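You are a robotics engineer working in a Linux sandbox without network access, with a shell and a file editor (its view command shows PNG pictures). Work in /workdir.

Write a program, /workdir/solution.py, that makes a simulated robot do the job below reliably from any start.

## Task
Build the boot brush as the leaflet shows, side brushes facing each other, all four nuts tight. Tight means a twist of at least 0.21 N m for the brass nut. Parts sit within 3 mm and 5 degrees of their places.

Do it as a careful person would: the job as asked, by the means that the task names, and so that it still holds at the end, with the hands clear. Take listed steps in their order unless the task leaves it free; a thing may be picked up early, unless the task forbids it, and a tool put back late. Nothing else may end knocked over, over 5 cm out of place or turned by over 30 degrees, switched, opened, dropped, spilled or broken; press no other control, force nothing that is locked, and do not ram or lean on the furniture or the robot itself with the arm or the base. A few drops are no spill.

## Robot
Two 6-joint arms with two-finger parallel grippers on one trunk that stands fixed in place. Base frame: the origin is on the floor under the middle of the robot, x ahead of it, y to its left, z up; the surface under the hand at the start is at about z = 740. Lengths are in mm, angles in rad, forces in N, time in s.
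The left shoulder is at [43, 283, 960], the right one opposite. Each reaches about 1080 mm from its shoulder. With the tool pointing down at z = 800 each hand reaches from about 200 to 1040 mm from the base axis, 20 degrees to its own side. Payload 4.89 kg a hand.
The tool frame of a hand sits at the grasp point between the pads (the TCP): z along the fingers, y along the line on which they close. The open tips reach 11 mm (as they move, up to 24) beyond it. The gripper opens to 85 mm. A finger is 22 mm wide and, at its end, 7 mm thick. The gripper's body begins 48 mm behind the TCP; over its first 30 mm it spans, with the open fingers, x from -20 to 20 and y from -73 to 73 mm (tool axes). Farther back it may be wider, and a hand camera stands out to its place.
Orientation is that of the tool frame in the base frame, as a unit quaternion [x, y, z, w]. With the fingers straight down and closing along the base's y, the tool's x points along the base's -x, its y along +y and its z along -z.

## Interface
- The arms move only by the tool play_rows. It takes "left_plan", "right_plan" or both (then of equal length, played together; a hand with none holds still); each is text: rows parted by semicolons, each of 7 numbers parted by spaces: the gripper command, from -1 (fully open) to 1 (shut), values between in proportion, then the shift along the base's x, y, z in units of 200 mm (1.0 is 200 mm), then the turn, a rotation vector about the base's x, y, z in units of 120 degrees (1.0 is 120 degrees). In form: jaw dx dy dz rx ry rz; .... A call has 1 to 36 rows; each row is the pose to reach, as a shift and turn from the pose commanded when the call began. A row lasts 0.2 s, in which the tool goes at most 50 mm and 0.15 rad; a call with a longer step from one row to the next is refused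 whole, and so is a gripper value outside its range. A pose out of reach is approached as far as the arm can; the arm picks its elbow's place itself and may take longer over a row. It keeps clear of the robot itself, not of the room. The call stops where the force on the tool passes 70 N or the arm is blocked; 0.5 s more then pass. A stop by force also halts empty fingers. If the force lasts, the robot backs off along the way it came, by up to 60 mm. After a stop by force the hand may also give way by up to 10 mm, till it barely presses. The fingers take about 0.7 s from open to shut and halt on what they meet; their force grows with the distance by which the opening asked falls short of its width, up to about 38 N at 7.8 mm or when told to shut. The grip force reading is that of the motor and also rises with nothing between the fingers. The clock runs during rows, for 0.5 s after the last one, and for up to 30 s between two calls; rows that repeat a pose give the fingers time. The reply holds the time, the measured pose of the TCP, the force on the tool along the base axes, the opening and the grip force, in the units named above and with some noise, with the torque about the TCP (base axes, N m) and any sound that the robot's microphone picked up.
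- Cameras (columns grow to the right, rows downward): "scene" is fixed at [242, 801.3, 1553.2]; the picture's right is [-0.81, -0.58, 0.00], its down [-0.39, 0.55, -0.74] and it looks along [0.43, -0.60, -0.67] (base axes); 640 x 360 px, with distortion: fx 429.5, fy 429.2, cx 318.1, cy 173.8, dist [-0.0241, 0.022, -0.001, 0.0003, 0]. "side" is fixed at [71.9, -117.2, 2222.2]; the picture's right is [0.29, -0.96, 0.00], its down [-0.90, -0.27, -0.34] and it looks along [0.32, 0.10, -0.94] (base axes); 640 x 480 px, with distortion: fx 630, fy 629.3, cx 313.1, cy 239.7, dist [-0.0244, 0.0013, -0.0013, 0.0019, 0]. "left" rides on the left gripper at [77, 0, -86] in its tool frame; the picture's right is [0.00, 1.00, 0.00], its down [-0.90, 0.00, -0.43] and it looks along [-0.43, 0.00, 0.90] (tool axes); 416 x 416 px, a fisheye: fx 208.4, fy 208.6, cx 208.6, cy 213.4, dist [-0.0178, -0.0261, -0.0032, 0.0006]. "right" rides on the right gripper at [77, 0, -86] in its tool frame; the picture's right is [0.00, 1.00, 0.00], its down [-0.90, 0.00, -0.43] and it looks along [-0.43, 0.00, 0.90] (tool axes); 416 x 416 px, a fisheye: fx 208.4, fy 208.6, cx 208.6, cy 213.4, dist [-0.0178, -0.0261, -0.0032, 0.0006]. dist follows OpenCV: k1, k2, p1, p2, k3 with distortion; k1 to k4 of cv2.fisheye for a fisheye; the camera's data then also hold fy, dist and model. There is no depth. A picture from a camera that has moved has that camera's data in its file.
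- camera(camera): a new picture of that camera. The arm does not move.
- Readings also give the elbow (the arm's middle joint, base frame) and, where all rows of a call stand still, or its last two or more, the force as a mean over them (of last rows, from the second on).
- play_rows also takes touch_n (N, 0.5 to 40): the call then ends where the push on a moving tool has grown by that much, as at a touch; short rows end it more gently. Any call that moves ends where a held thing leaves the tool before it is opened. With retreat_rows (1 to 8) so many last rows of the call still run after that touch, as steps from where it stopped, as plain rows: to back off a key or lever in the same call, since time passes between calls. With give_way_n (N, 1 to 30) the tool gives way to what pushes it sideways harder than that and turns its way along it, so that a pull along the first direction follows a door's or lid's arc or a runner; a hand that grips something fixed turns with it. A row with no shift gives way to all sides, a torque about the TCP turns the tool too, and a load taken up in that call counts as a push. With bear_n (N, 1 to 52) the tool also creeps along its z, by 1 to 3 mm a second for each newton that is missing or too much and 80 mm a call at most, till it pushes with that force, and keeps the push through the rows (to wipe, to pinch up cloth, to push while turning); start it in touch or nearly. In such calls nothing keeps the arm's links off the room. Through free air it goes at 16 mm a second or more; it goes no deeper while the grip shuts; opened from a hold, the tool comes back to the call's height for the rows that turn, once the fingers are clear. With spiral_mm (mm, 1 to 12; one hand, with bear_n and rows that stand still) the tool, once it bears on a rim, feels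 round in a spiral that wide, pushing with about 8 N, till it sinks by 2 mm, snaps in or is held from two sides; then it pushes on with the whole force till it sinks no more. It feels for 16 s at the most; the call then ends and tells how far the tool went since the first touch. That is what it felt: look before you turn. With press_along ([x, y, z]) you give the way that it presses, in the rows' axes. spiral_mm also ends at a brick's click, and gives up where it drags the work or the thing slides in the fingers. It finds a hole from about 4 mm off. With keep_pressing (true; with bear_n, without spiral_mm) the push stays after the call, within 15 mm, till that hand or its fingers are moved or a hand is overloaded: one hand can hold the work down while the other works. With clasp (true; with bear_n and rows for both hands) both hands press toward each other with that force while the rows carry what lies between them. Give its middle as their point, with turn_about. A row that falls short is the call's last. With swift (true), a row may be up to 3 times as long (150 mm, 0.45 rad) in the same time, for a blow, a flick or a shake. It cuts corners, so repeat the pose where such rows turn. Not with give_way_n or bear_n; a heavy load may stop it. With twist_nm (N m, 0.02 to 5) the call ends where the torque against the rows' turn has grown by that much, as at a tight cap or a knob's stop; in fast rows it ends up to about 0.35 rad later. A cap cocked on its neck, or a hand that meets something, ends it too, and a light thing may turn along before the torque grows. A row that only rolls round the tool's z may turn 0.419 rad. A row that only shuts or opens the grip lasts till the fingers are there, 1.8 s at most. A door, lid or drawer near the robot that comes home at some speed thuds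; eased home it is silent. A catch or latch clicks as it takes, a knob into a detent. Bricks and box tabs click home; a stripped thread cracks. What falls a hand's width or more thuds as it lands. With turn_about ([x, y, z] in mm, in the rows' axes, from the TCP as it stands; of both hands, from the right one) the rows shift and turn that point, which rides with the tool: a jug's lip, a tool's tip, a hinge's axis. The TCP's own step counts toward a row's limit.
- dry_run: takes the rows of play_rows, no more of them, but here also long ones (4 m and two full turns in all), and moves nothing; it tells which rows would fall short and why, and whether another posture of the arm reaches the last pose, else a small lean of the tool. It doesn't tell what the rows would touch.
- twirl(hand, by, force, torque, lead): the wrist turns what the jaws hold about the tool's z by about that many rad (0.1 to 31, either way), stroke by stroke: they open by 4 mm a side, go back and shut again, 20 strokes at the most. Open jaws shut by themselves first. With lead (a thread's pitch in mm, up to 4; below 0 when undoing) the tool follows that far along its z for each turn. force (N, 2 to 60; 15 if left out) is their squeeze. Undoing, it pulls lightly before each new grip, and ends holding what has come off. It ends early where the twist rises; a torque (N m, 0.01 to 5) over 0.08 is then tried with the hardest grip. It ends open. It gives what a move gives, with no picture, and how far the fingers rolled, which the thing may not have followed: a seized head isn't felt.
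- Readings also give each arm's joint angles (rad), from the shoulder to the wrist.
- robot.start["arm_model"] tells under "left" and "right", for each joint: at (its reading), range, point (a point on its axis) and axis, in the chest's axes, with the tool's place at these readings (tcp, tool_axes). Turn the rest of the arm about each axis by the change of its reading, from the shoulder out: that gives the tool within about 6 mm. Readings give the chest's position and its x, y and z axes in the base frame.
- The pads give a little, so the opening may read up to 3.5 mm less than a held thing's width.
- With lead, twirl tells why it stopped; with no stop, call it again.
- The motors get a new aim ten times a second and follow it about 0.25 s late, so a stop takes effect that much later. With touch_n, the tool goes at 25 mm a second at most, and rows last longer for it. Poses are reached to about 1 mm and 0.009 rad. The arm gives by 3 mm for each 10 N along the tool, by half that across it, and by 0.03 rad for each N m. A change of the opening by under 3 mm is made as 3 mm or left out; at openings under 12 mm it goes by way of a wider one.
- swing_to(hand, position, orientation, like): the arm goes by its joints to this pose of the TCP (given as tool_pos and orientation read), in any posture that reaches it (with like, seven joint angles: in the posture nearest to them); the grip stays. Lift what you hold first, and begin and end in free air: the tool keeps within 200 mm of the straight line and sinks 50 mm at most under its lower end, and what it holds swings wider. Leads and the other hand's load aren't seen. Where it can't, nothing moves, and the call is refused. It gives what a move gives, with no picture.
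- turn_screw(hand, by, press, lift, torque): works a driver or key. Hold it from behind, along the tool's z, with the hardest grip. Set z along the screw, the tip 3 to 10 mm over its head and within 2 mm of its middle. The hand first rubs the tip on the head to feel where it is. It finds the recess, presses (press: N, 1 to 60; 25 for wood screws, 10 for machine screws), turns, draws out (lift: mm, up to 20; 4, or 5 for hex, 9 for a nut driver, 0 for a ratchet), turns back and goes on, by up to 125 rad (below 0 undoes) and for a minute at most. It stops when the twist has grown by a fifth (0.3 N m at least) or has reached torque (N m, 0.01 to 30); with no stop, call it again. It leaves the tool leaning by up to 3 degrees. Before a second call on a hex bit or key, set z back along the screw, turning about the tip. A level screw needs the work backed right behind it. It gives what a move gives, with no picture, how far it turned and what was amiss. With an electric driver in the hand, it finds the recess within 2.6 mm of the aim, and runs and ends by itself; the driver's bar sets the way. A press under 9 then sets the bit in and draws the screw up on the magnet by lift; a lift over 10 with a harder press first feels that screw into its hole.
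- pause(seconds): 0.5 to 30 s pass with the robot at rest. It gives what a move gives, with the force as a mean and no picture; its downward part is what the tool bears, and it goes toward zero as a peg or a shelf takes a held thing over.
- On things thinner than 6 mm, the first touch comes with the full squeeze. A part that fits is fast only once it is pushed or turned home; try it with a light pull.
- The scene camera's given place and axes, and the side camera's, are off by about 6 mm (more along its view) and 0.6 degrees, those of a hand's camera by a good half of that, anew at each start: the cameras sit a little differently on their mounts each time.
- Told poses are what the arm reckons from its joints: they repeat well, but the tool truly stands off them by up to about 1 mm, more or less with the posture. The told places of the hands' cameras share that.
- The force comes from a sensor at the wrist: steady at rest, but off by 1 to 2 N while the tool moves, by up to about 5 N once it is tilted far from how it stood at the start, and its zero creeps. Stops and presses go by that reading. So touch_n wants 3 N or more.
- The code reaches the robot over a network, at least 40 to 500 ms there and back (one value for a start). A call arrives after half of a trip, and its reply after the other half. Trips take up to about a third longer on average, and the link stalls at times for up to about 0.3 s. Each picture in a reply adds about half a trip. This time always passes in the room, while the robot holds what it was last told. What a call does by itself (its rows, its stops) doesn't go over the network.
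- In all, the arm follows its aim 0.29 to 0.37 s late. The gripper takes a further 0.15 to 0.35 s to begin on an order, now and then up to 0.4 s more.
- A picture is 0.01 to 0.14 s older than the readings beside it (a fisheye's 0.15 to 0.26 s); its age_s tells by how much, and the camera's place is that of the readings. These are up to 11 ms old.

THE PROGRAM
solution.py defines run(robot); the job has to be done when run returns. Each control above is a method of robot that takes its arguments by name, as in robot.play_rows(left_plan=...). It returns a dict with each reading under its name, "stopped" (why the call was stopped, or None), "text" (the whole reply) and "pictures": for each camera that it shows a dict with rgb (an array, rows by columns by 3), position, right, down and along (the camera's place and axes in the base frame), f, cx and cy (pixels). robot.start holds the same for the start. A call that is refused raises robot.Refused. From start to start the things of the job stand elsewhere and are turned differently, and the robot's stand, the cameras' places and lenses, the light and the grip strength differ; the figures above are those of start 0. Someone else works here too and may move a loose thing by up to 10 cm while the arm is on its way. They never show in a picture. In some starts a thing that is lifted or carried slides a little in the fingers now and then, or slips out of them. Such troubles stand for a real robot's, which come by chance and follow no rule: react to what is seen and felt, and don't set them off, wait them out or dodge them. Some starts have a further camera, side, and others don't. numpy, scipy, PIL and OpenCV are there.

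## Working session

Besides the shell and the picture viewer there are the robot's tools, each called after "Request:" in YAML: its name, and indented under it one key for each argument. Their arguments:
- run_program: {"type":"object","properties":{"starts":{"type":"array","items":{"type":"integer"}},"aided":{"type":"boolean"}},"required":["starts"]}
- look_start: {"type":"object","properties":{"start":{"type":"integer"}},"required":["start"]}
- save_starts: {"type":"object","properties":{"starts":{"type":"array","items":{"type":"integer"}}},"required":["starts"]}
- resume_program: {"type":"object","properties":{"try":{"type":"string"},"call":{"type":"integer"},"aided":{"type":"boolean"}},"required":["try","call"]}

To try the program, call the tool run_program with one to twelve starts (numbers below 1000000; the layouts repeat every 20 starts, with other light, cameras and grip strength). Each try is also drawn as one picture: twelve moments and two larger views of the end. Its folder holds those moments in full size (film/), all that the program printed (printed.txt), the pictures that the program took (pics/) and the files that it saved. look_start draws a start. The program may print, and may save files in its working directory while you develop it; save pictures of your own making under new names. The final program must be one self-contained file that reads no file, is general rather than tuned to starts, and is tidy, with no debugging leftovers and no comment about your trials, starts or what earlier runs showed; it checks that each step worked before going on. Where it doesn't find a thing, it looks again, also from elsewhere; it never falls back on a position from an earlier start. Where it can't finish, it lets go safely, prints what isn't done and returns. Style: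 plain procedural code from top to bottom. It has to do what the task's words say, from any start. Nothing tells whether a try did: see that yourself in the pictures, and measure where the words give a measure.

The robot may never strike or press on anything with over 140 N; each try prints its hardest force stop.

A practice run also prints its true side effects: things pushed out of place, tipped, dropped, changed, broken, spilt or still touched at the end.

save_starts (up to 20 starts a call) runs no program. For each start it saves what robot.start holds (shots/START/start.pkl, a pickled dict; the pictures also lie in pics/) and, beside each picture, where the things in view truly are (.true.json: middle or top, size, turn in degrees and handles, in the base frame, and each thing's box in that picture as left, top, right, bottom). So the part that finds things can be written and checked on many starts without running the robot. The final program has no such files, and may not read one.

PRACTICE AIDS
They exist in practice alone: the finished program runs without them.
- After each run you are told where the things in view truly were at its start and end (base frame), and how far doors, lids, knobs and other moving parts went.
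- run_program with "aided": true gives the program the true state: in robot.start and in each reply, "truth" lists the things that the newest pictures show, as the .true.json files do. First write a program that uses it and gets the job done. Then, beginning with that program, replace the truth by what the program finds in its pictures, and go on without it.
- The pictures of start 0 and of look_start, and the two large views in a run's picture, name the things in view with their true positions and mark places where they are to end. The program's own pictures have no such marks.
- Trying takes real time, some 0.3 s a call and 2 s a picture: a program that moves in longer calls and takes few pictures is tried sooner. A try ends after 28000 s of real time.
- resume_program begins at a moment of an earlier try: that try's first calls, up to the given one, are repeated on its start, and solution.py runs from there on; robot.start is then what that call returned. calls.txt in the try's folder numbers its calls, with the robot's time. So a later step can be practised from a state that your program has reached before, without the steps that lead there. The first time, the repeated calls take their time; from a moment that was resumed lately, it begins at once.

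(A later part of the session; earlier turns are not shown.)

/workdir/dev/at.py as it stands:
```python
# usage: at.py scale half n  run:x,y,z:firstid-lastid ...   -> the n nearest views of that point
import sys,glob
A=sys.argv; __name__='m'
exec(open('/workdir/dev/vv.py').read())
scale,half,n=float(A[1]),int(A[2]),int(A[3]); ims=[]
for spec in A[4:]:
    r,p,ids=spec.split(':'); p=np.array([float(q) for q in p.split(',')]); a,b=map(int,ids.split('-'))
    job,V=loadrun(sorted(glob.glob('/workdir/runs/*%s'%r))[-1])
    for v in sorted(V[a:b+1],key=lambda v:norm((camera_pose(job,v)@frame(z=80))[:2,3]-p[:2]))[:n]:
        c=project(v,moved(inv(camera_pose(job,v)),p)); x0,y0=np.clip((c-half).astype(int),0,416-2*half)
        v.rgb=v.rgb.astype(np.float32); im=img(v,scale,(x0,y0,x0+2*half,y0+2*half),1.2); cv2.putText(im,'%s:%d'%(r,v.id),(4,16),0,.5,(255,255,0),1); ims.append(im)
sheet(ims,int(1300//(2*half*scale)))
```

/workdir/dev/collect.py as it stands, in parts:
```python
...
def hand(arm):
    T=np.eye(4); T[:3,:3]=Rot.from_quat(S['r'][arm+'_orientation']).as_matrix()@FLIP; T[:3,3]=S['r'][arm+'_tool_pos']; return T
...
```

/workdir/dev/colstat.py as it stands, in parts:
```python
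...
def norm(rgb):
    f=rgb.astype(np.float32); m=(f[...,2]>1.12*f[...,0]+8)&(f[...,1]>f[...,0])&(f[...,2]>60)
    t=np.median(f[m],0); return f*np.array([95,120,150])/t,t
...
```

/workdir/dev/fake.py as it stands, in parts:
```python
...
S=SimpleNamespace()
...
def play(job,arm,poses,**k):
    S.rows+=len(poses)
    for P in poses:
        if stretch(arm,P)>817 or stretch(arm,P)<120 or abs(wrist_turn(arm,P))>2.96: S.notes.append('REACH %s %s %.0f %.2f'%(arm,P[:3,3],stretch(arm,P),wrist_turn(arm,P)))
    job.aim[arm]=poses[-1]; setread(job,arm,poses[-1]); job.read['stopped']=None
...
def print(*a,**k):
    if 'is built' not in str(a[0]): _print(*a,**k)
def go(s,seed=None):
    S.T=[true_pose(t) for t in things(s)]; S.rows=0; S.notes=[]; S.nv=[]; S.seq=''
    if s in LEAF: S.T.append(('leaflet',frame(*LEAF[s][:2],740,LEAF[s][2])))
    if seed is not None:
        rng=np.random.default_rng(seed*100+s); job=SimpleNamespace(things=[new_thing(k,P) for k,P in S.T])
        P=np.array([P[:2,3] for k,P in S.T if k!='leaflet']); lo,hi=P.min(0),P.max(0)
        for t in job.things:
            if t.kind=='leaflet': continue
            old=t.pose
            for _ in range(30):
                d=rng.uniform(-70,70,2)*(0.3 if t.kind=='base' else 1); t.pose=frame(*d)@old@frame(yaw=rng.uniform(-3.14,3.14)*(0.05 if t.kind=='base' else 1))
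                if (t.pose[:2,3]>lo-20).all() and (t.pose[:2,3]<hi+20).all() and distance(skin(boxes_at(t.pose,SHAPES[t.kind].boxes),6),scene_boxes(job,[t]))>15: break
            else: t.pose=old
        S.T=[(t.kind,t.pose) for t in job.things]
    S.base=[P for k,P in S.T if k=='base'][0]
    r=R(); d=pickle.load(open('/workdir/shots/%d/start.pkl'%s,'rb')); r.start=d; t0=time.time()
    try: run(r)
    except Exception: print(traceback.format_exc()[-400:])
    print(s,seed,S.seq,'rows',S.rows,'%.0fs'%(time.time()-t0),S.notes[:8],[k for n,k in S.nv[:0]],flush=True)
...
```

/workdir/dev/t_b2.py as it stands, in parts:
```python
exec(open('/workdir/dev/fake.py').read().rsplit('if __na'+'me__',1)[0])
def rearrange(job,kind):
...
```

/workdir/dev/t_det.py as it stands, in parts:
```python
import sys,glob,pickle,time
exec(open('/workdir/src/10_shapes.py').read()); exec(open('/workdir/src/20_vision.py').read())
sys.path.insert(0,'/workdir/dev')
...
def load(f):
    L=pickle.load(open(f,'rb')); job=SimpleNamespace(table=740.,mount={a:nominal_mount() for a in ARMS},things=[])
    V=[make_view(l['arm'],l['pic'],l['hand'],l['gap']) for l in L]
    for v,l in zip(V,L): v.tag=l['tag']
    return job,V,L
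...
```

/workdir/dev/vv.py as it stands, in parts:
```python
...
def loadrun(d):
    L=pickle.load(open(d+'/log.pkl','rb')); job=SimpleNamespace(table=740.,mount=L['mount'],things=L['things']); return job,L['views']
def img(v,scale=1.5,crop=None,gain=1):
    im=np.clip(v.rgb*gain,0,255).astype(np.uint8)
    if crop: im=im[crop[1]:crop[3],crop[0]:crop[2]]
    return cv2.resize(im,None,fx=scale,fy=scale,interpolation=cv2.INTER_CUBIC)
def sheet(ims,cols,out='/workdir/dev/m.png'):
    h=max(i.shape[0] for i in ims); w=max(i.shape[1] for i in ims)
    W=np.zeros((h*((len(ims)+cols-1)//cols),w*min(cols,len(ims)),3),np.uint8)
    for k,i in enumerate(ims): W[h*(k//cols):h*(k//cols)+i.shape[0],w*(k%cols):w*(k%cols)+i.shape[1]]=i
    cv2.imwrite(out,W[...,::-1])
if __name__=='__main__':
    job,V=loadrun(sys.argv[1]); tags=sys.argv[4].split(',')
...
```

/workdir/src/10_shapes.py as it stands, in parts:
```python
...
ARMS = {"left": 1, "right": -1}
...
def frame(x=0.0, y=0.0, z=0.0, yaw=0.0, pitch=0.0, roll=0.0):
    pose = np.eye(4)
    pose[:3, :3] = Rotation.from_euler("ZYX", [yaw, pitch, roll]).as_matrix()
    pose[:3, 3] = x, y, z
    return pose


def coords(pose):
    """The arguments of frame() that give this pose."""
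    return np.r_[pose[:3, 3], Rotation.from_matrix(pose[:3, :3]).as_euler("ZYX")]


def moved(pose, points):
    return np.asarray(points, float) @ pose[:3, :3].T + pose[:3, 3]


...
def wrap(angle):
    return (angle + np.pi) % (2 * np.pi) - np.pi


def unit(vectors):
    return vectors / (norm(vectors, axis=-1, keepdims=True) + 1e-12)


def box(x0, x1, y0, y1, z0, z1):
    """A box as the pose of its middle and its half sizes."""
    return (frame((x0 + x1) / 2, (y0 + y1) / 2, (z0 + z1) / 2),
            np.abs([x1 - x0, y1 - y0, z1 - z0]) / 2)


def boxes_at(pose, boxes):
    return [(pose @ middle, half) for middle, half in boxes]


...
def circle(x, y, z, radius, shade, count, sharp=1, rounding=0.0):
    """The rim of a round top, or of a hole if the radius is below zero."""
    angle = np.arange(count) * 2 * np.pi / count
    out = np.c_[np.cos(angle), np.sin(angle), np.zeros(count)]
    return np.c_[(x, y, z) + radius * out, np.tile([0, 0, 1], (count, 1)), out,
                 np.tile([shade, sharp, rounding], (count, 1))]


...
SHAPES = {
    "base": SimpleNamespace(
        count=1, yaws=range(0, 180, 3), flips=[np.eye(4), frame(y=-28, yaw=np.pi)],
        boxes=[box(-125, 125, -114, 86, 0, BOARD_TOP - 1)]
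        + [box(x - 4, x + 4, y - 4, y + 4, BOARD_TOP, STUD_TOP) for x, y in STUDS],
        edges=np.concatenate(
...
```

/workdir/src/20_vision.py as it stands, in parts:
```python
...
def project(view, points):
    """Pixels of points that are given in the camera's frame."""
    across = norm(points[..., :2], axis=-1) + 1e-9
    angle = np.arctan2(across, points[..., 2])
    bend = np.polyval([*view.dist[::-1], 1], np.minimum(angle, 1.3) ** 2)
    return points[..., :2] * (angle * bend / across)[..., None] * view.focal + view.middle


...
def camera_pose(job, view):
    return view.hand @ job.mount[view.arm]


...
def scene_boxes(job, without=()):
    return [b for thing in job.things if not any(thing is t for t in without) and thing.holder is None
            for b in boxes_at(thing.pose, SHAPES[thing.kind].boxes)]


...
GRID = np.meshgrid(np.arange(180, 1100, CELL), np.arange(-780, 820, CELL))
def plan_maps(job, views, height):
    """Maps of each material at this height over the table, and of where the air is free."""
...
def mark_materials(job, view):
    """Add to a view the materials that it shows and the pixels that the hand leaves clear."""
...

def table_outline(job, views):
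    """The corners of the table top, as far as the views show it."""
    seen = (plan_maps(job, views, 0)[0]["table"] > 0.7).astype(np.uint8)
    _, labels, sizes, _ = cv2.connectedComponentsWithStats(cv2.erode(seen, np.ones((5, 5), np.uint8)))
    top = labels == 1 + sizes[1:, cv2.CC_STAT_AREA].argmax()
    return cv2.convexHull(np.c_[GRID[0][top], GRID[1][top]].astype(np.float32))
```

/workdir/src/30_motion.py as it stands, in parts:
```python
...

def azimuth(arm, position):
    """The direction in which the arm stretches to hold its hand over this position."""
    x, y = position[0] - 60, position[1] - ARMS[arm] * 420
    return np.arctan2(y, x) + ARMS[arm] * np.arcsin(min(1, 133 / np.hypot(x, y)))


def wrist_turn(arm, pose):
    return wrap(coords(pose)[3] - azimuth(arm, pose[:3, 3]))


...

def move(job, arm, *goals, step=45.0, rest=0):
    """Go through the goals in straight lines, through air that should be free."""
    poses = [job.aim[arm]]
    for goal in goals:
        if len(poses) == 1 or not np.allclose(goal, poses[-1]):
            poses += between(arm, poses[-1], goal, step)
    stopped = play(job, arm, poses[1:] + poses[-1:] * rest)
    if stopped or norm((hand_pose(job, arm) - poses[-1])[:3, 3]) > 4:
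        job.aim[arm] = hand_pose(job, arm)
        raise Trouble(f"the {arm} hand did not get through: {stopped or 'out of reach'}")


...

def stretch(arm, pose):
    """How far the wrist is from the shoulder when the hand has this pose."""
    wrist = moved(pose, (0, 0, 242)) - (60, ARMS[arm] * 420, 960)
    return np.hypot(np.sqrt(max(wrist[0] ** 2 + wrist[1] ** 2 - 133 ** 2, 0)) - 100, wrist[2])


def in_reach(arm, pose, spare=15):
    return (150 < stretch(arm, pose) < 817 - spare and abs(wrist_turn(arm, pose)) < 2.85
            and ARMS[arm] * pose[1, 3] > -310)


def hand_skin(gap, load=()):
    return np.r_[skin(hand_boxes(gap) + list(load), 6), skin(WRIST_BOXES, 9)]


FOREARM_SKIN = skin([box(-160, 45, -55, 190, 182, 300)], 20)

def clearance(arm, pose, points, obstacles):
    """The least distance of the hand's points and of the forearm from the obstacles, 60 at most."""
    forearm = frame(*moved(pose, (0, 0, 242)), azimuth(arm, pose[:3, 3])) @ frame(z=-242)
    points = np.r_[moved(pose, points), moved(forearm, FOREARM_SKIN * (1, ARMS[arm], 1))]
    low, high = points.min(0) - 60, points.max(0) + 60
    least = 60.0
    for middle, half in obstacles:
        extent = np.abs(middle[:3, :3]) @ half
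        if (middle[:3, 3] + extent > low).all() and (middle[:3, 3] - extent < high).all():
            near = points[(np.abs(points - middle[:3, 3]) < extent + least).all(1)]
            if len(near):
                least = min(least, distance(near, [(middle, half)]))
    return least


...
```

View /workdir/dev/m.png

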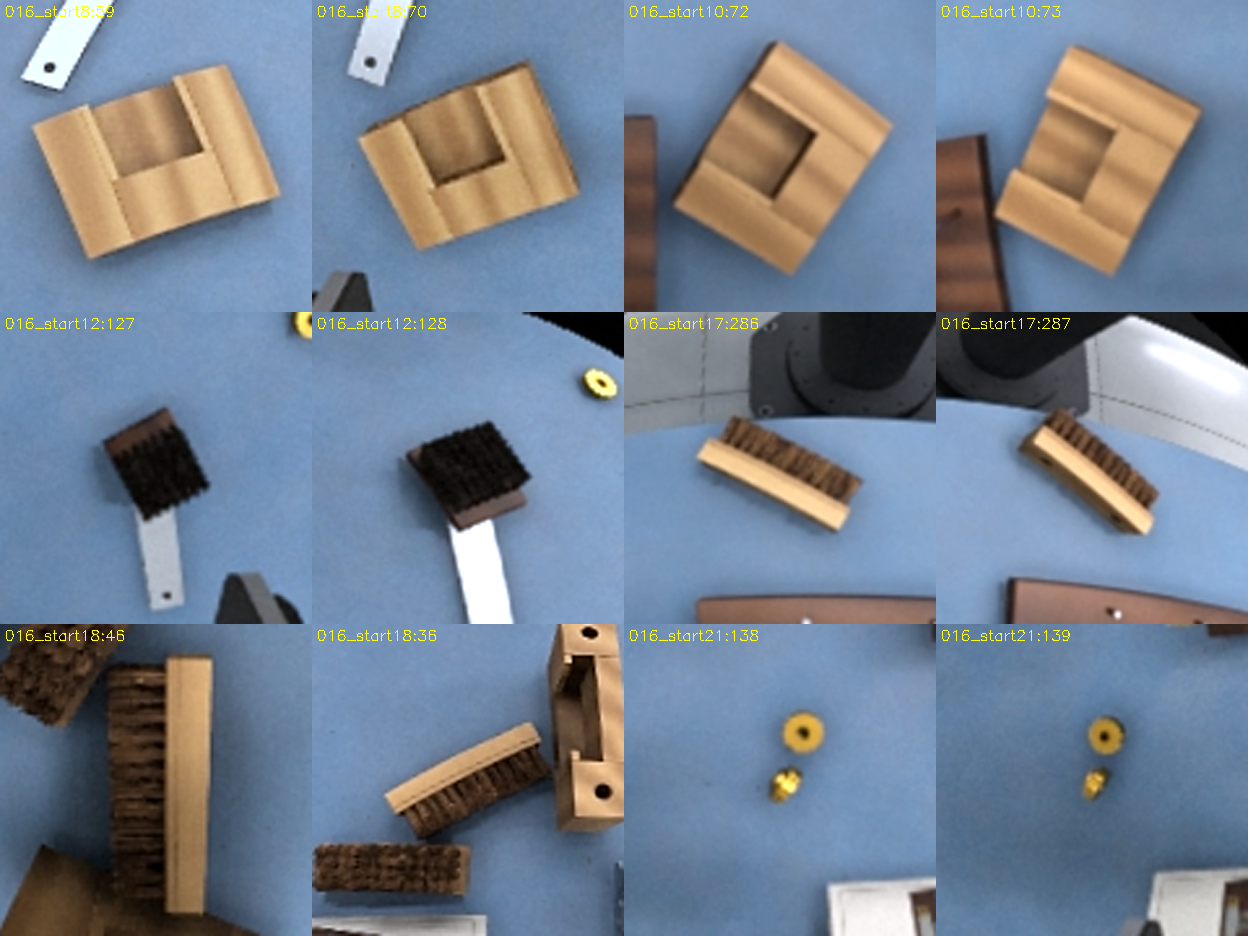

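```bash
cd /workdir && python3 dev/at.py 9 18 4 016_start21:790,-298,755:130-400 ; cp dev/m.png dev/m2.png;  python3 dev/at.py 3.6 45 4 016_start17:541,-58,780:43-70 016_start18:548,245,778:102-140; python3 - <<'E'
import cv2,numpy as np,pickle
a=cv2.imread('/workdir/dev/m2.png');b=cv2.imread('/workdir/dev/m.png'); w=max(a.shape[1],b.shape[1])
cv2.imwrite('/workdir/dev/m.png',np.vstack([np.pad(i,((0,0),(0,w-i.shape[1]),(0,0))) for i in (a,b)]))
d=pickle.load(open('/workdir/shots/0/start.pkl','rb'))
for arm in ('left',):
    m=d['arm_model'][arm]; print(m)
E
grep -n "Looking\|PICK\|PLACE" runs/016_start15/printed.txt | tail -14 | cut -c1-200; grep -n "Looking\|PICK\|PLACE" runs/016_start19/printed.txt | head -14 | cut -c1-200;
```

```text
{'at': [0.12165, 0.26616, 0.0, 1.62159, 1.88775, 1.57097, 0.1213], 'range': [[-2.96706, 2.96706], [-1.65806, 1.95477], [0.0, 0.0], [0.03491, 2.86234], [-1.15192, 4.76475], [-2.96706, 2.96706], [-3.05433, 3.05433]], 'point': [[60.0, 420.0, 0.0], [43.3, 283.0, 0.0], [43.3, 283.0, 0.0], [170.1, 399.5, 410.0], [539.8, 354.3, 287.8], [524.4, 228.3, 287.8], [623.7, 216.2, 187.8]], 'axis': [[0.0, 0.0, -1.0], [0.1213, 0.9926, 0.0], [0.0, 0.0, 0.0], [0.1213, 0.9926, 0.0], [-0.1213, -0.9926, 0.0], [0.9926, -0.1213, 0.0], [0.0, -0.0002, 1.0]], 'slides': [False, False, False, False, False, False, False], 'tcp': [623.7, 216.2, 45.8], 'tool_axes': [[-1.0, 0.0002, 0.0], [0.0002, 1.0, 0.0002], [0.0, 0.0002, -1.0]]}
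143:[ 789] PLACE right top rail [100.   0. 129.  90.]
154:[ 829] PICK left top rail [649.14 536.87 140.67] grip [  0.   0.  24. 180.   0.   0.]
159:[ 859] PLACE left top rail [-100.    0.  129.  -90.]
170:[ 900] PICK right nut [ 689.91 -205.8     0.  ] grip [ 0.  0. 26.  0.  0.  0.]
171:Looking again: row 16 steps farther than a row can; nothing moved.
173:Looking again: row 14 steps farther than a row can; nothing moved.
175:Looking again: row 14 steps farther than a row can; nothing moved.
177:Looking again: row 14 steps farther than a row can; nothing moved.
179:Looking again: row 14 steps farther than a row can; nothing moved.
181:Looking again: row 14 steps farther than a row can; nothing moved.
183:Looking again: row 14 steps farther than a row can; nothing moved.
185:Looking again: row 14 steps farther than a row can; nothing moved.
187:Looking again: row 14 steps farther than a row can; nothing moved.
189:Looking again: row 14 steps farther than a row can; nothing moved.
7:[ 112] PICK left sole brush [483.82 338.65 142.92] grip [ -8.   0.  28. 180.   0.   0.]
12:[ 137] PLACE left sole brush [ 0.  0. 24.  0.]
23:[ 178] PICK left sole brush [716.55 296.68 124.52] grip [ -8.   0.  28. 180.   0.   0.]
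28:[ 199] PLACE left sole brush [  0. -52.  24.   0.]
39:[ 239] PICK left sole brush [615.27 234.33 110.39] grip [ -8.   0.  28. 180.   0.   0.]
44:[ 260] PLACE left sole brush [ 0. 52. 24.  0.]
55:[ 307] PICK left heel bar [801.45 285.09  79.1 ] grip [ 0.  0. 32.  0.  0.  0.]
60:[ 328] PLACE left heel bar [  0. -97.  24. 180.]
71:[ 381] PICK right cheek [ 687.82 -293.07  -14.29] grip [ 0. -8. 99.  0.  0.  0.]
76:[ 406] PLACE right cheek [100.   0.  24.  90.]
87:[ 457] PICK left cheek [508.81 459.19 179.38] grip [  0.  -8.  99. 180.   0.   0.]
92:[ 481] PLACE left cheek [-100.    0.   24.  -90.]
103:[ 540] PICK right side brush [ 541.23 -250.79 -126.72] grip [ 0.  0. 61. 90.  0.  0.]
104:Looking again: row 17 steps farther than a row can; nothing moved.
```

View /workdir/dev/m.png

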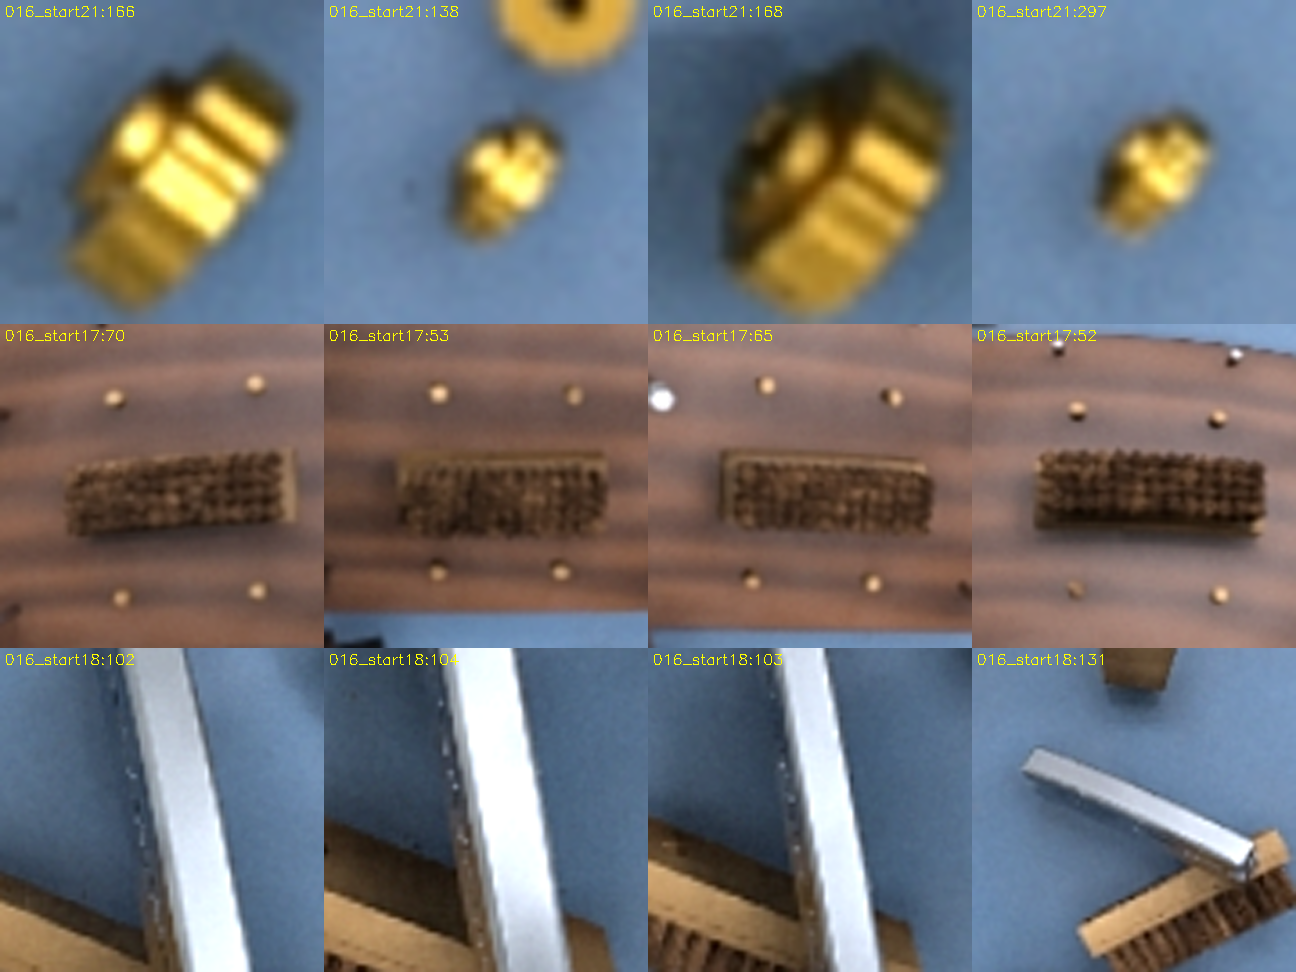

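```bash
cd /workdir && python3 - <<'E'
import re
p='dev/fake.py'; s=open(p).read()
s=s.replace("""    for P in poses:
        if stretch""","""    for A,P in zip([job.aim[arm]]+list(poses),poses):
        ang=Rotation.from_matrix(P[:3,:3]@A[:3,:3].T).magnitude()
        if ang>0.149 or norm((P-A)[:3,3])>49.5: S.notes.append('STEP %s %.3f %.0f %s'%(arm,ang,norm((P-A)[:3,3]),P[:3,3]))
        if stretch""")
open(p,'w').write(s)
E
python3 dev/fake.py - 15 19 17; tail -5 runs/016_start19/calls.txt | cut -c1-300
```

```text
15 None lllllrlrrrlrllr rows 2563 11s ['SET cheek [505. 275.]', 'STEP left 0.154 44 [ 480.  520. 1055.]'] []
19 None lllllrlrlllllrrr rows 2647 12s ['SET heel bar [505. 275.]', 'STEP right 0.149 43 [ 529.6  -11.3 1055. ]', 'STEP left 0.149 43 [ 500.8  482.7 1055. ]', 'STEP left 0.154 43 [ 480.  520. 1055.]', 'SET side brush [505. 275.]'] []
17 None llrlrlrllrlrrlr rows 2662 10s ['SET side brush [605. 200.]', 'nut room 4'] []
349 559.7 s play_rows
350 560.8 s play_rows
351 561.7 s play_rows
352 562.7 s play_rows
353 563.6 s play_rows
```

```bash
cd /workdir && python3 - <<'E'
p='src/30_motion.py'; s=open(p).read()
old=s[s.index("def wrist_turn"):s.index("def move(")]
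new='''def wrist_of(pose):
    return moved(pose, (0, 0, 242))


def wrist_turn(arm, pose):
    return wrap(coords(pose)[3] - azimuth(arm, wrist_of(pose)))


def tilt_of(pose):
    return np.arccos(np.clip(pose[2, 2], -1, 1))


def between(arm, start, end, step=45.0):
    """Row poses along the straight line, the wrist turning within its range."""
    a, b = coords(start), coords(end)
    for row, pose in ((a, start), (b, end)):
        row[3] = wrist_turn(arm, pose) + azimuth(arm, wrist_of(pose)) - azimuth(arm, row)

    def rows(count):
        return [row + (0, 0, 0, azimuth(arm, row), 0, 0) for row in np.linspace(a, b, count + 1)]

    swing = 20 * np.abs(np.diff(rows(20), axis=0))[:, 3:].sum(1).max()
    return [frame(*row) for row in rows(int(max(norm(b[:3] - a[:3]) / step, swing / 0.13)) + 1)[1:]]


'''
s=s.replace(old,new)
old=s[s.index("def stretch"):s.index("def hand_skin")]
new='''def stretch(arm, pose):
    """How far the forearm's end is from the shoulder when the hand has this pose."""
    plane = frame(60, ARMS[arm] * 420, 960, azimuth(arm, wrist_of(pose)))
    end = wrist_of(pose) - 100 * unit(np.cross(plane[:3, 1], pose[:3, 2]))
    return norm(moved(inv(plane), end)[[0, 2]])


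def in_reach(arm, pose, spare=15):
    return (150 < stretch(arm, pose) < 817 - spare and abs(wrist_turn(arm, pose)) < 2.85 - 0.15 * tilt_of(pose)
            and min(ARMS[arm] * pose[1, 3], ARMS[arm] * wrist_of(pose)[1]) > -310)


'''
s=s.replace(old,new)
s=s.replace("forearm = frame(*moved(pose, (0, 0, 242)), azimuth(arm, pose[:3, 3])) @ frame(z=-242)","forearm = frame(*wrist_of(pose), azimuth(arm, wrist_of(pose)))")
s=s.replace("box(-160, 45, -55, 190, 182, 300)","box(-160, 45, -55, 190, -60, 58)")
open(p,'w').write(s)
E
python3 dev/fake.py - 15 19 17 8; grep -n "STOP" runs/016_start8/printed.txt | cut -c1-420 | head -4
```

```text
15 None lllllrlrrrlrllr rows 2573 12s ['SET cheek [505. 275.]'] []
19 None lllllrlrlllllrrr rows 2647 13s ['SET heel bar [505. 275.]', 'SET side brush [505. 275.]'] []
17 None llrlrlrllrlrrlr rows 2654 11s ['SET side brush [605. 200.]', 'nut room 4'] []
8 None lllllrrllrlrrl rows 2573 8s [] []
77:[ 427]   STOP call 254 [-0.1, 0.1, -0.8] [0.7, -0.4, 0.4] stopped in row 7 (left hand): the held thing left the tool; the commanded pose is now the measured one [701.1, 577.8, 980.6] [480.3, -519.7, 1055.0]
82:[ 499]   STOP call 300 [-0.1, 0.4, 0.3] [-0.1, 0.0, 0.4] stopped in row 4 (right hand): the arm was blocked; the commanded pose is now the measured one [479.2, 519.8, 1055.0] [567.3, -609.0, 1055.7]
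113:[ 566]   STOP call 345 [-0.5, -0.5, -1.3] [0.0, -0.8, -0.2] stopped in row 4 (right hand): the arm was blocked (forearm on something outside); the commanded pose is now the measured one [479.1, 520.1, 1054.8] [568.1, -609.5, 1055.9]
144:[ 632]   STOP call 390 [-0.9, -0.1, -0.5] [0.6, -1.1, -0.1] stopped in row 4 (right hand): the arm was blocked (forearm on something outside); the commanded pose is now the measured one [479.0, 519.3, 1054.6] [568.5, -609.5, 1055.5]
```

View /workdir/runs/016_start8/film/08_650s.png

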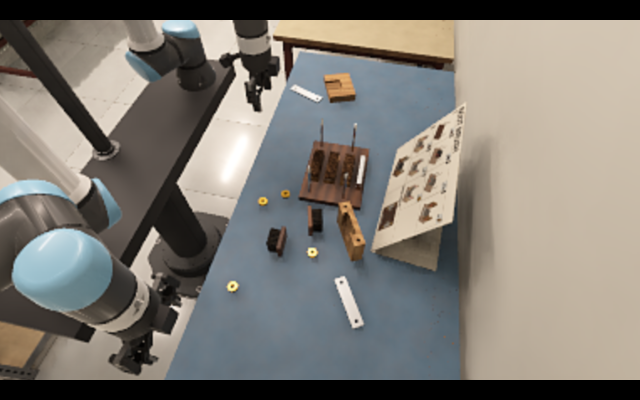

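```bash
cd /workdir && python3 - <<'E'
exec(open('/workdir/dev/vv.py').read().replace("if __name__=='__main__':","if 0:"))
job,V=loadrun('runs/016_start8')
ims=[]
for v in V[:90]:
    if v.arm=='right' and v.hand[1,3]<-500: 
        print(v.id,v.hand[:3,3]); v.rgb=v.rgb.astype(np.float32); ims.append(img(v,1.3))
d=pickle.load(open('shots/8/start.pkl','rb'))
ims=ims[:2]+[d['pictures'][k]['rgb'] for k in d['pictures'] if k in('side','scene')]
sheet(ims,2)
for s in range(20):
    d=pickle.load(open('shots/%d/start.pkl'%s,'rb')); print(s,[(k,np.round(d['pictures'][k]['position'])) for k in d['pictures'] if k in('side','scene')])
E
```

```text
6 [ 470.2 -519.6 1055.2]
7 [ 750.2 -519.5 1055.1]
64 [ 470.5 -519.5 1055.3]
65 [ 750.3 -519.5 1055.1]
76 [ 540.5 -610.  1055.1]
83 [ 470.3 -520.5 1055.3]
84 [ 750.  -520.1 1054.6]
0 [('scene', array([ 242.,  801., 1553.])), ('side', array([  72., -117., 2222.]))]
1 [('scene', array([ 225.,  750., 1454.])), ('side', array([ 393., -183., 1943.]))]
2 [('scene', array([  61.,  899., 1410.])), ('side', array([ 189.,  -94., 1856.]))]
3 [('scene', array([ 221., -534., 1655.])), ('side', array([ 640., -162., 1914.]))]
4 [('scene', array([ 829., -480., 1781.])), ('side', array([  62., -140., 1909.]))]
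5 [('scene', array([  31.,  802., 1454.])), ('side', array([ 331.,   98., 1898.]))]
6 [('scene', array([ 194.,  817., 1546.])), ('side', array([ 249.,  181., 1894.]))]
7 [('scene', array([ 882.,  877., 1865.])), ('side', array([ 188.,  686., 1544.]))]
8 [('scene', array([ 761., -591., 1654.])), ('side', array([  13.,  925., 1296.]))]
9 [('scene', array([ 319.,  805., 1509.])), ('side', array([ 172.,  154., 1826.]))]
10 [('scene', array([ 801.,  831., 1414.])), ('side', array([ 261., -126., 1881.]))]
11 [('scene', array([ 130.,  915., 1438.])), ('side', array([ 118.,  -68., 2255.]))]
12 [('scene', array([  12.,  761., 1486.])), ('side', array([  72.,   11., 2260.]))]
13 [('scene', array([ 542.,  701., 1532.])), ('side', array([ 418., -171., 1911.]))]
14 [('scene', array([  64.,  694., 1395.])), ('side', array([ 273.,   43., 1820.]))]
15 [('scene', array([ 211.,  832., 1435.])), ('side', array([ 343.,  122., 1878.]))]
16 [('scene', array([ 350.,  916., 1495.])), ('side', array([ 308., -187., 1889.]))]
17 [('scene', array([ 336.,   -5., 1911.])), ('side', array([  34.,  840., 1207.]))]
18 [('scene', array([ 730., -552., 1742.])), ('side', array([ 170., 1008., 1198.]))]
19 [('scene', array([ 248., -374., 1748.])), ('side', array([ 938.,  183., 1847.]))]
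```

View /workdir/dev/m.png

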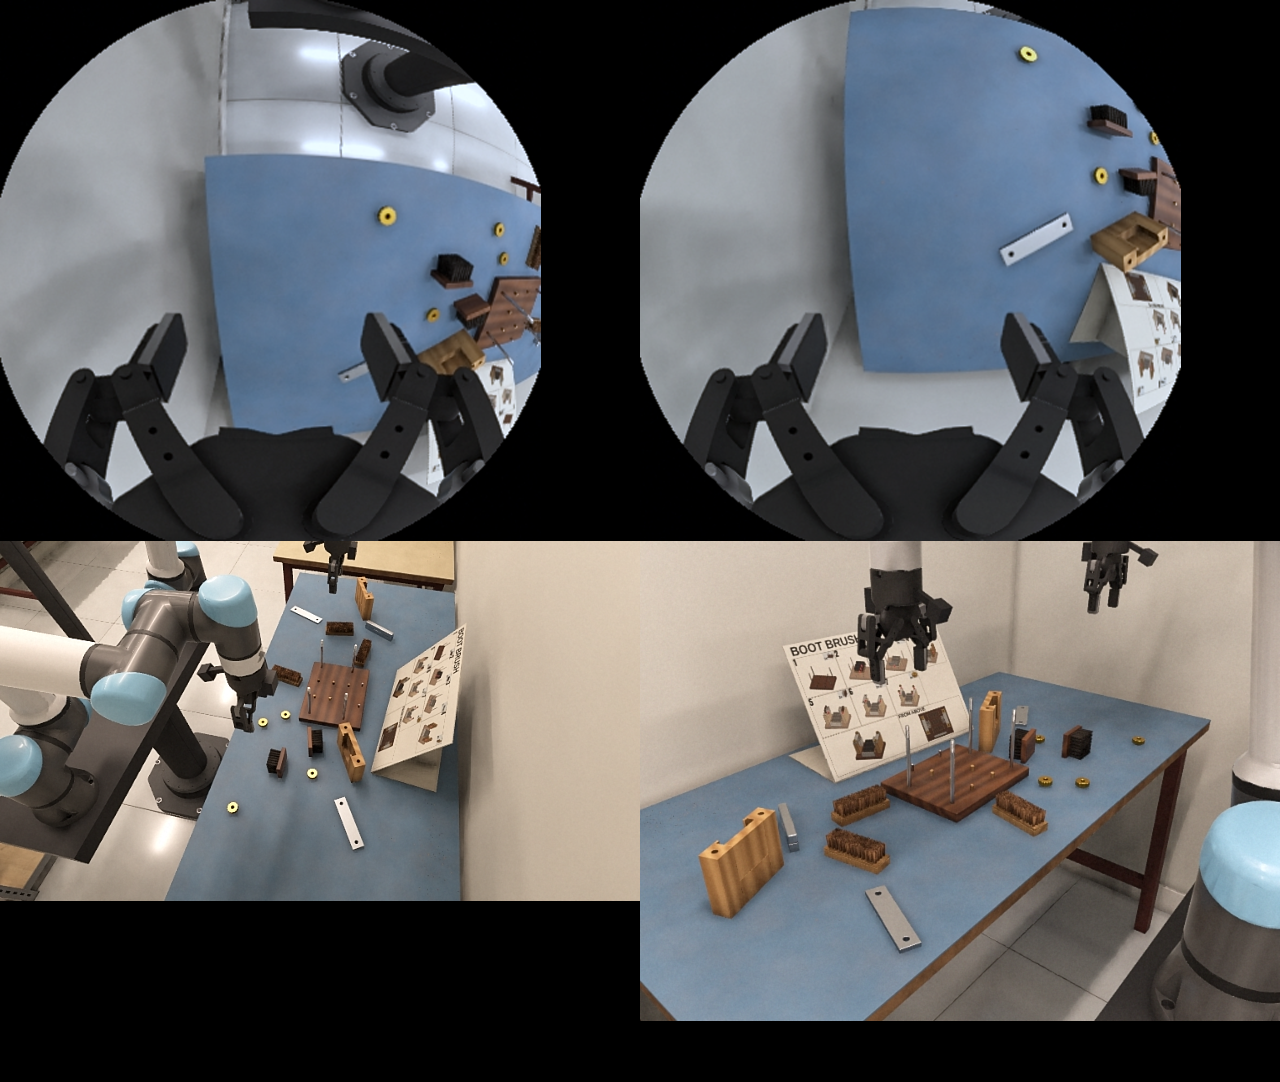

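```bash
cd /workdir && cat > dev/t_out.py <<'E'
import glob
exec(open('/workdir/dev/vv.py').read().replace("if __name__=='__main__':","if 0:"))
ims=[]
for d in sorted(glob.glob('runs/01[456]_*')+glob.glob('runs/013_*')[:0]):
    try: job,V=loadrun(d)
    except Exception as e: print(d,e); continue
    V=V[:12]
    for v in V: v.rgb=v.rgb.astype(np.float32); mark_materials(job,v)
    o=table_outline(job,V)[:,0]; r=cv2.minAreaRect(o)
    P=np.array([t['centre'] for v in V for t in (getattr(v,'truth',None) or []) if 'leaflet' not in t['name']] or [[0,0,0]])
    print(d[5:],'x',o[:,0].min(),o[:,0].max(),'y',o[:,1].min(),o[:,1].max(),'ang %.1f'%((r[2]+45)%90-45),'parts x',P[:,0].min(),P[:,0].max(),'y',P[:,1].min(),P[:,1].max())
    ims.append(np.hstack([img(V[1],.38),img(V[7],.38)]))
sheet(ims,4)
E
python3 dev/t_out.py
```

```text
014_start0 x 395.0 1080.0 y -615.0 775.0 ang 0.0 parts x 0 0 y 0 0
015_start1 x 397.5 1080.0 y -762.5 622.5 ang 0.0 parts x 469.0 793.0 y -514.0 393.0
015_start2 x 245.0 932.5 y -615.0 775.0 ang 0.0 parts x 284.0 673.0 y -315.0 562.0
015_start3 x 295.0 982.5 y -565.0 817.5 ang 0.0 parts x 375.0 744.0 y -390.0 629.0
015_start4 x 245.0 932.5 y -665.0 727.5 ang 0.0 parts x 307.0 663.0 y -509.0 525.0
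015_start5 x 345.0 1030.0 y -612.5 775.0 ang 0.0 parts x 407.0 734.0 y -373.0 562.0
015_start6 x 245.0 932.5 y -615.0 777.5 ang 0.1 parts x 296.0 717.0 y -393.0 517.0
015_start7 x 295.0 980.0 y -762.5 625.0 ang 0.0 parts x 359.0 732.0 y -560.0 415.0
015_start9 x 345.0 1032.5 y -662.5 725.0 ang 0.0 parts x 390.0 739.0 y -411.0 522.0
016_start10 x 295.0 982.5 y -715.0 677.5 ang 0.0 parts x 333.0 744.0 y -440.0 440.0
016_start11 x 295.0 982.5 y -615.0 772.5 ang -0.2 parts x 347.0 743.0 y -361.0 553.0
016_start12 x 295.0 982.5 y -665.0 725.0 ang 0.0 parts x 359.0 768.0 y -500.0 473.0
016_start13 x 447.5 1087.5 y -760.0 622.5 ang 0.0 parts x 497.0 895.0 y -545.0 346.0
016_start14 x 445.0 1097.5 y -615.0 772.5 ang 0.0 parts x 491.0 841.0 y -361.0 520.0
016_start15 x 397.5 1080.0 y -615.0 775.0 ang 0.0 parts x 456.0 814.0 y -379.0 537.0
016_start16 x 397.5 1082.5 y -662.5 725.0 ang 0.0 parts x 462.0 855.0 y -416.0 547.0
016_start17 x 295.0 982.5 y -712.5 675.0 ang 0.0 parts x 342.0 704.0 y -480.0 482.0
016_start18 x 295.0 982.5 y -665.0 722.5 ang 0.0 parts x 351.0 719.0 y -439.0 537.0
016_start19 x 395.0 1082.5 y -615.0 775.0 ang 0.1 parts x 439.0 803.0 y -363.0 595.0
016_start21 x 397.5 1082.5 y -762.5 625.0 ang 0.0 parts x 469.0 793.0 y -513.0 393.0
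016_start8 x 397.5 1082.5 y -615.0 772.5 ang 0.0 parts x 475.0 794.0 y -339.0 581.0
```

View /workdir/dev/m.png

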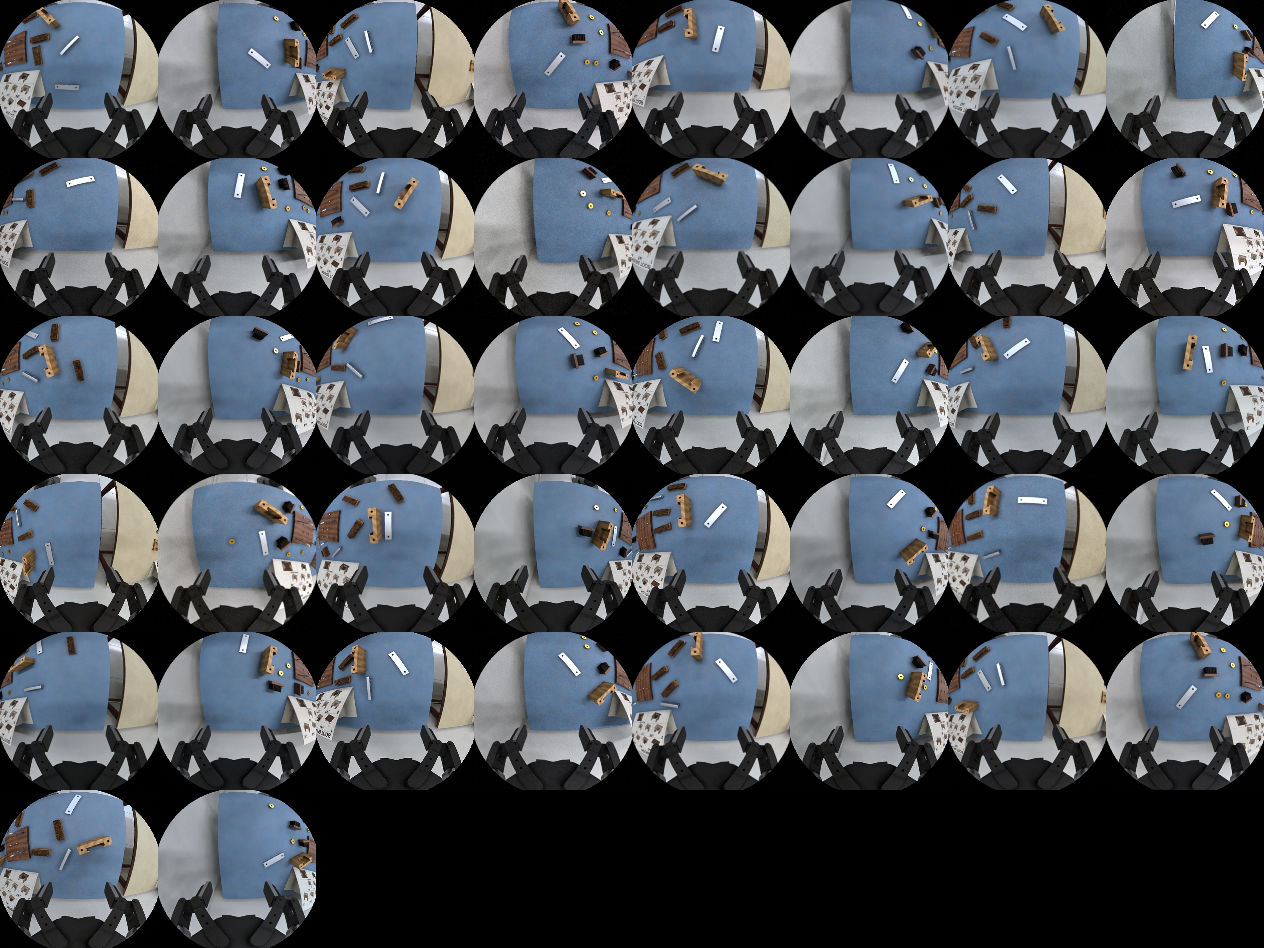

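```bash
cd /workdir && python3 - <<'E'
p='src/20_vision.py'; s=open(p).read()
old=s[s.index("def table_outline"):]
new='''def find_table(job, views):
    """Note the table top as a box, and the room beyond its ends and its far edge as walls."""
    seen = (plan_maps(job, views, 0)[0]["table"] > 0.7).astype(np.uint8)
    _, labels, sizes, _ = cv2.connectedComponentsWithStats(cv2.erode(seen, np.ones((5, 5), np.uint8)))
    top = labels == 1 + sizes[1:, cv2.CC_STAT_AREA].argmax()
    middle, size, degrees = cv2.minAreaRect(np.c_[GRID[0][top], GRID[1][top]].astype(np.float32))
    quarters = round(degrees / 90)
    x, y = np.roll(size, quarters) / 2
    pose = frame(*middle, job.table, np.radians(degrees - 90 * quarters))
    job.top = boxes_at(pose, [box(-x, x, -y, y, -20, 0)])
    job.walls = boxes_at(pose, [box(x + 20, x + 500, -y - 600, y + 600, 0, 1000)]
                         + [box(-x - 500, x + 20, s * (y + 120), s * (y + 600), 0, 1000) for s in (-1, 1)])
'''
s=s.replace(old,new)
s=s.replace('''    return [b for thing in job.things if not any(thing is t for t in without) and thing.holder is None
            for b in boxes_at(thing.pose, SHAPES[thing.kind].boxes)]''','''    return job.walls + [b for thing in job.things if not any(thing is t for t in without) and thing.holder is None
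                        for b in boxes_at(thing.pose, SHAPES[thing.kind].boxes)]''')
open(p,'w').write(s)
E
grep -n "scene_boxes" src/*.py
```

```text
src/20_vision.py:166:def scene_boxes(job, without=()):
src/20_vision.py:172:    others = grown(scene_boxes(job, [thing]), 1)
src/20_vision.py:289:    others = scene_boxes(job, [thing])
src/30_motion.py:150:    obstacles = scene_boxes(job)
src/40_job.py:9:        if in_reach(arm, pose) and clearance(arm, pose, points, scene_boxes(job)) > 20:
src/40_job.py:110:    points, obstacles = hand_skin(gap, load), scene_boxes(job, without)
src/40_job.py:118:    if not any(clearance(arm, pose, hand_skin(85), scene_boxes(job)) > 20 for pose in (above, raised(above, 60))):
src/40_job.py:170:    thing, obstacles, spots, places = held_by(job, arm), scene_boxes(job), [], []
```

```bash
cd /workdir && python3 - <<'E'
exec(open('/workdir/dev/vv.py').read().replace("if __name__=='__main__':","if 0:"))
job,V=loadrun('runs/016_start8')
ims=[]
for i in (6,7,76):
    v=V[i]; v.rgb=v.rgb.astype(np.float32); im=img(v,2); C=inv(camera_pose(job,v))
    for y in (-650,-700,-750,-800):
        for x in range(-200,1300,40):
            p=project(v,moved(C,[x,y,0.]))*2; cv2.circle(im,tuple(p.round().astype(int)),1,(255,0,0),-1)
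    for x in (1100,1150,1200,1250):
        for y in range(-800,0,40):
            p=project(v,moved(C,[x,y,0.]))*2; cv2.circle(im,tuple(p.round().astype(int)),1,(0,200,0),-1)
    ims.append(im[:700,150:620])
sheet(ims,3)
E
```

```text
(no output)
```

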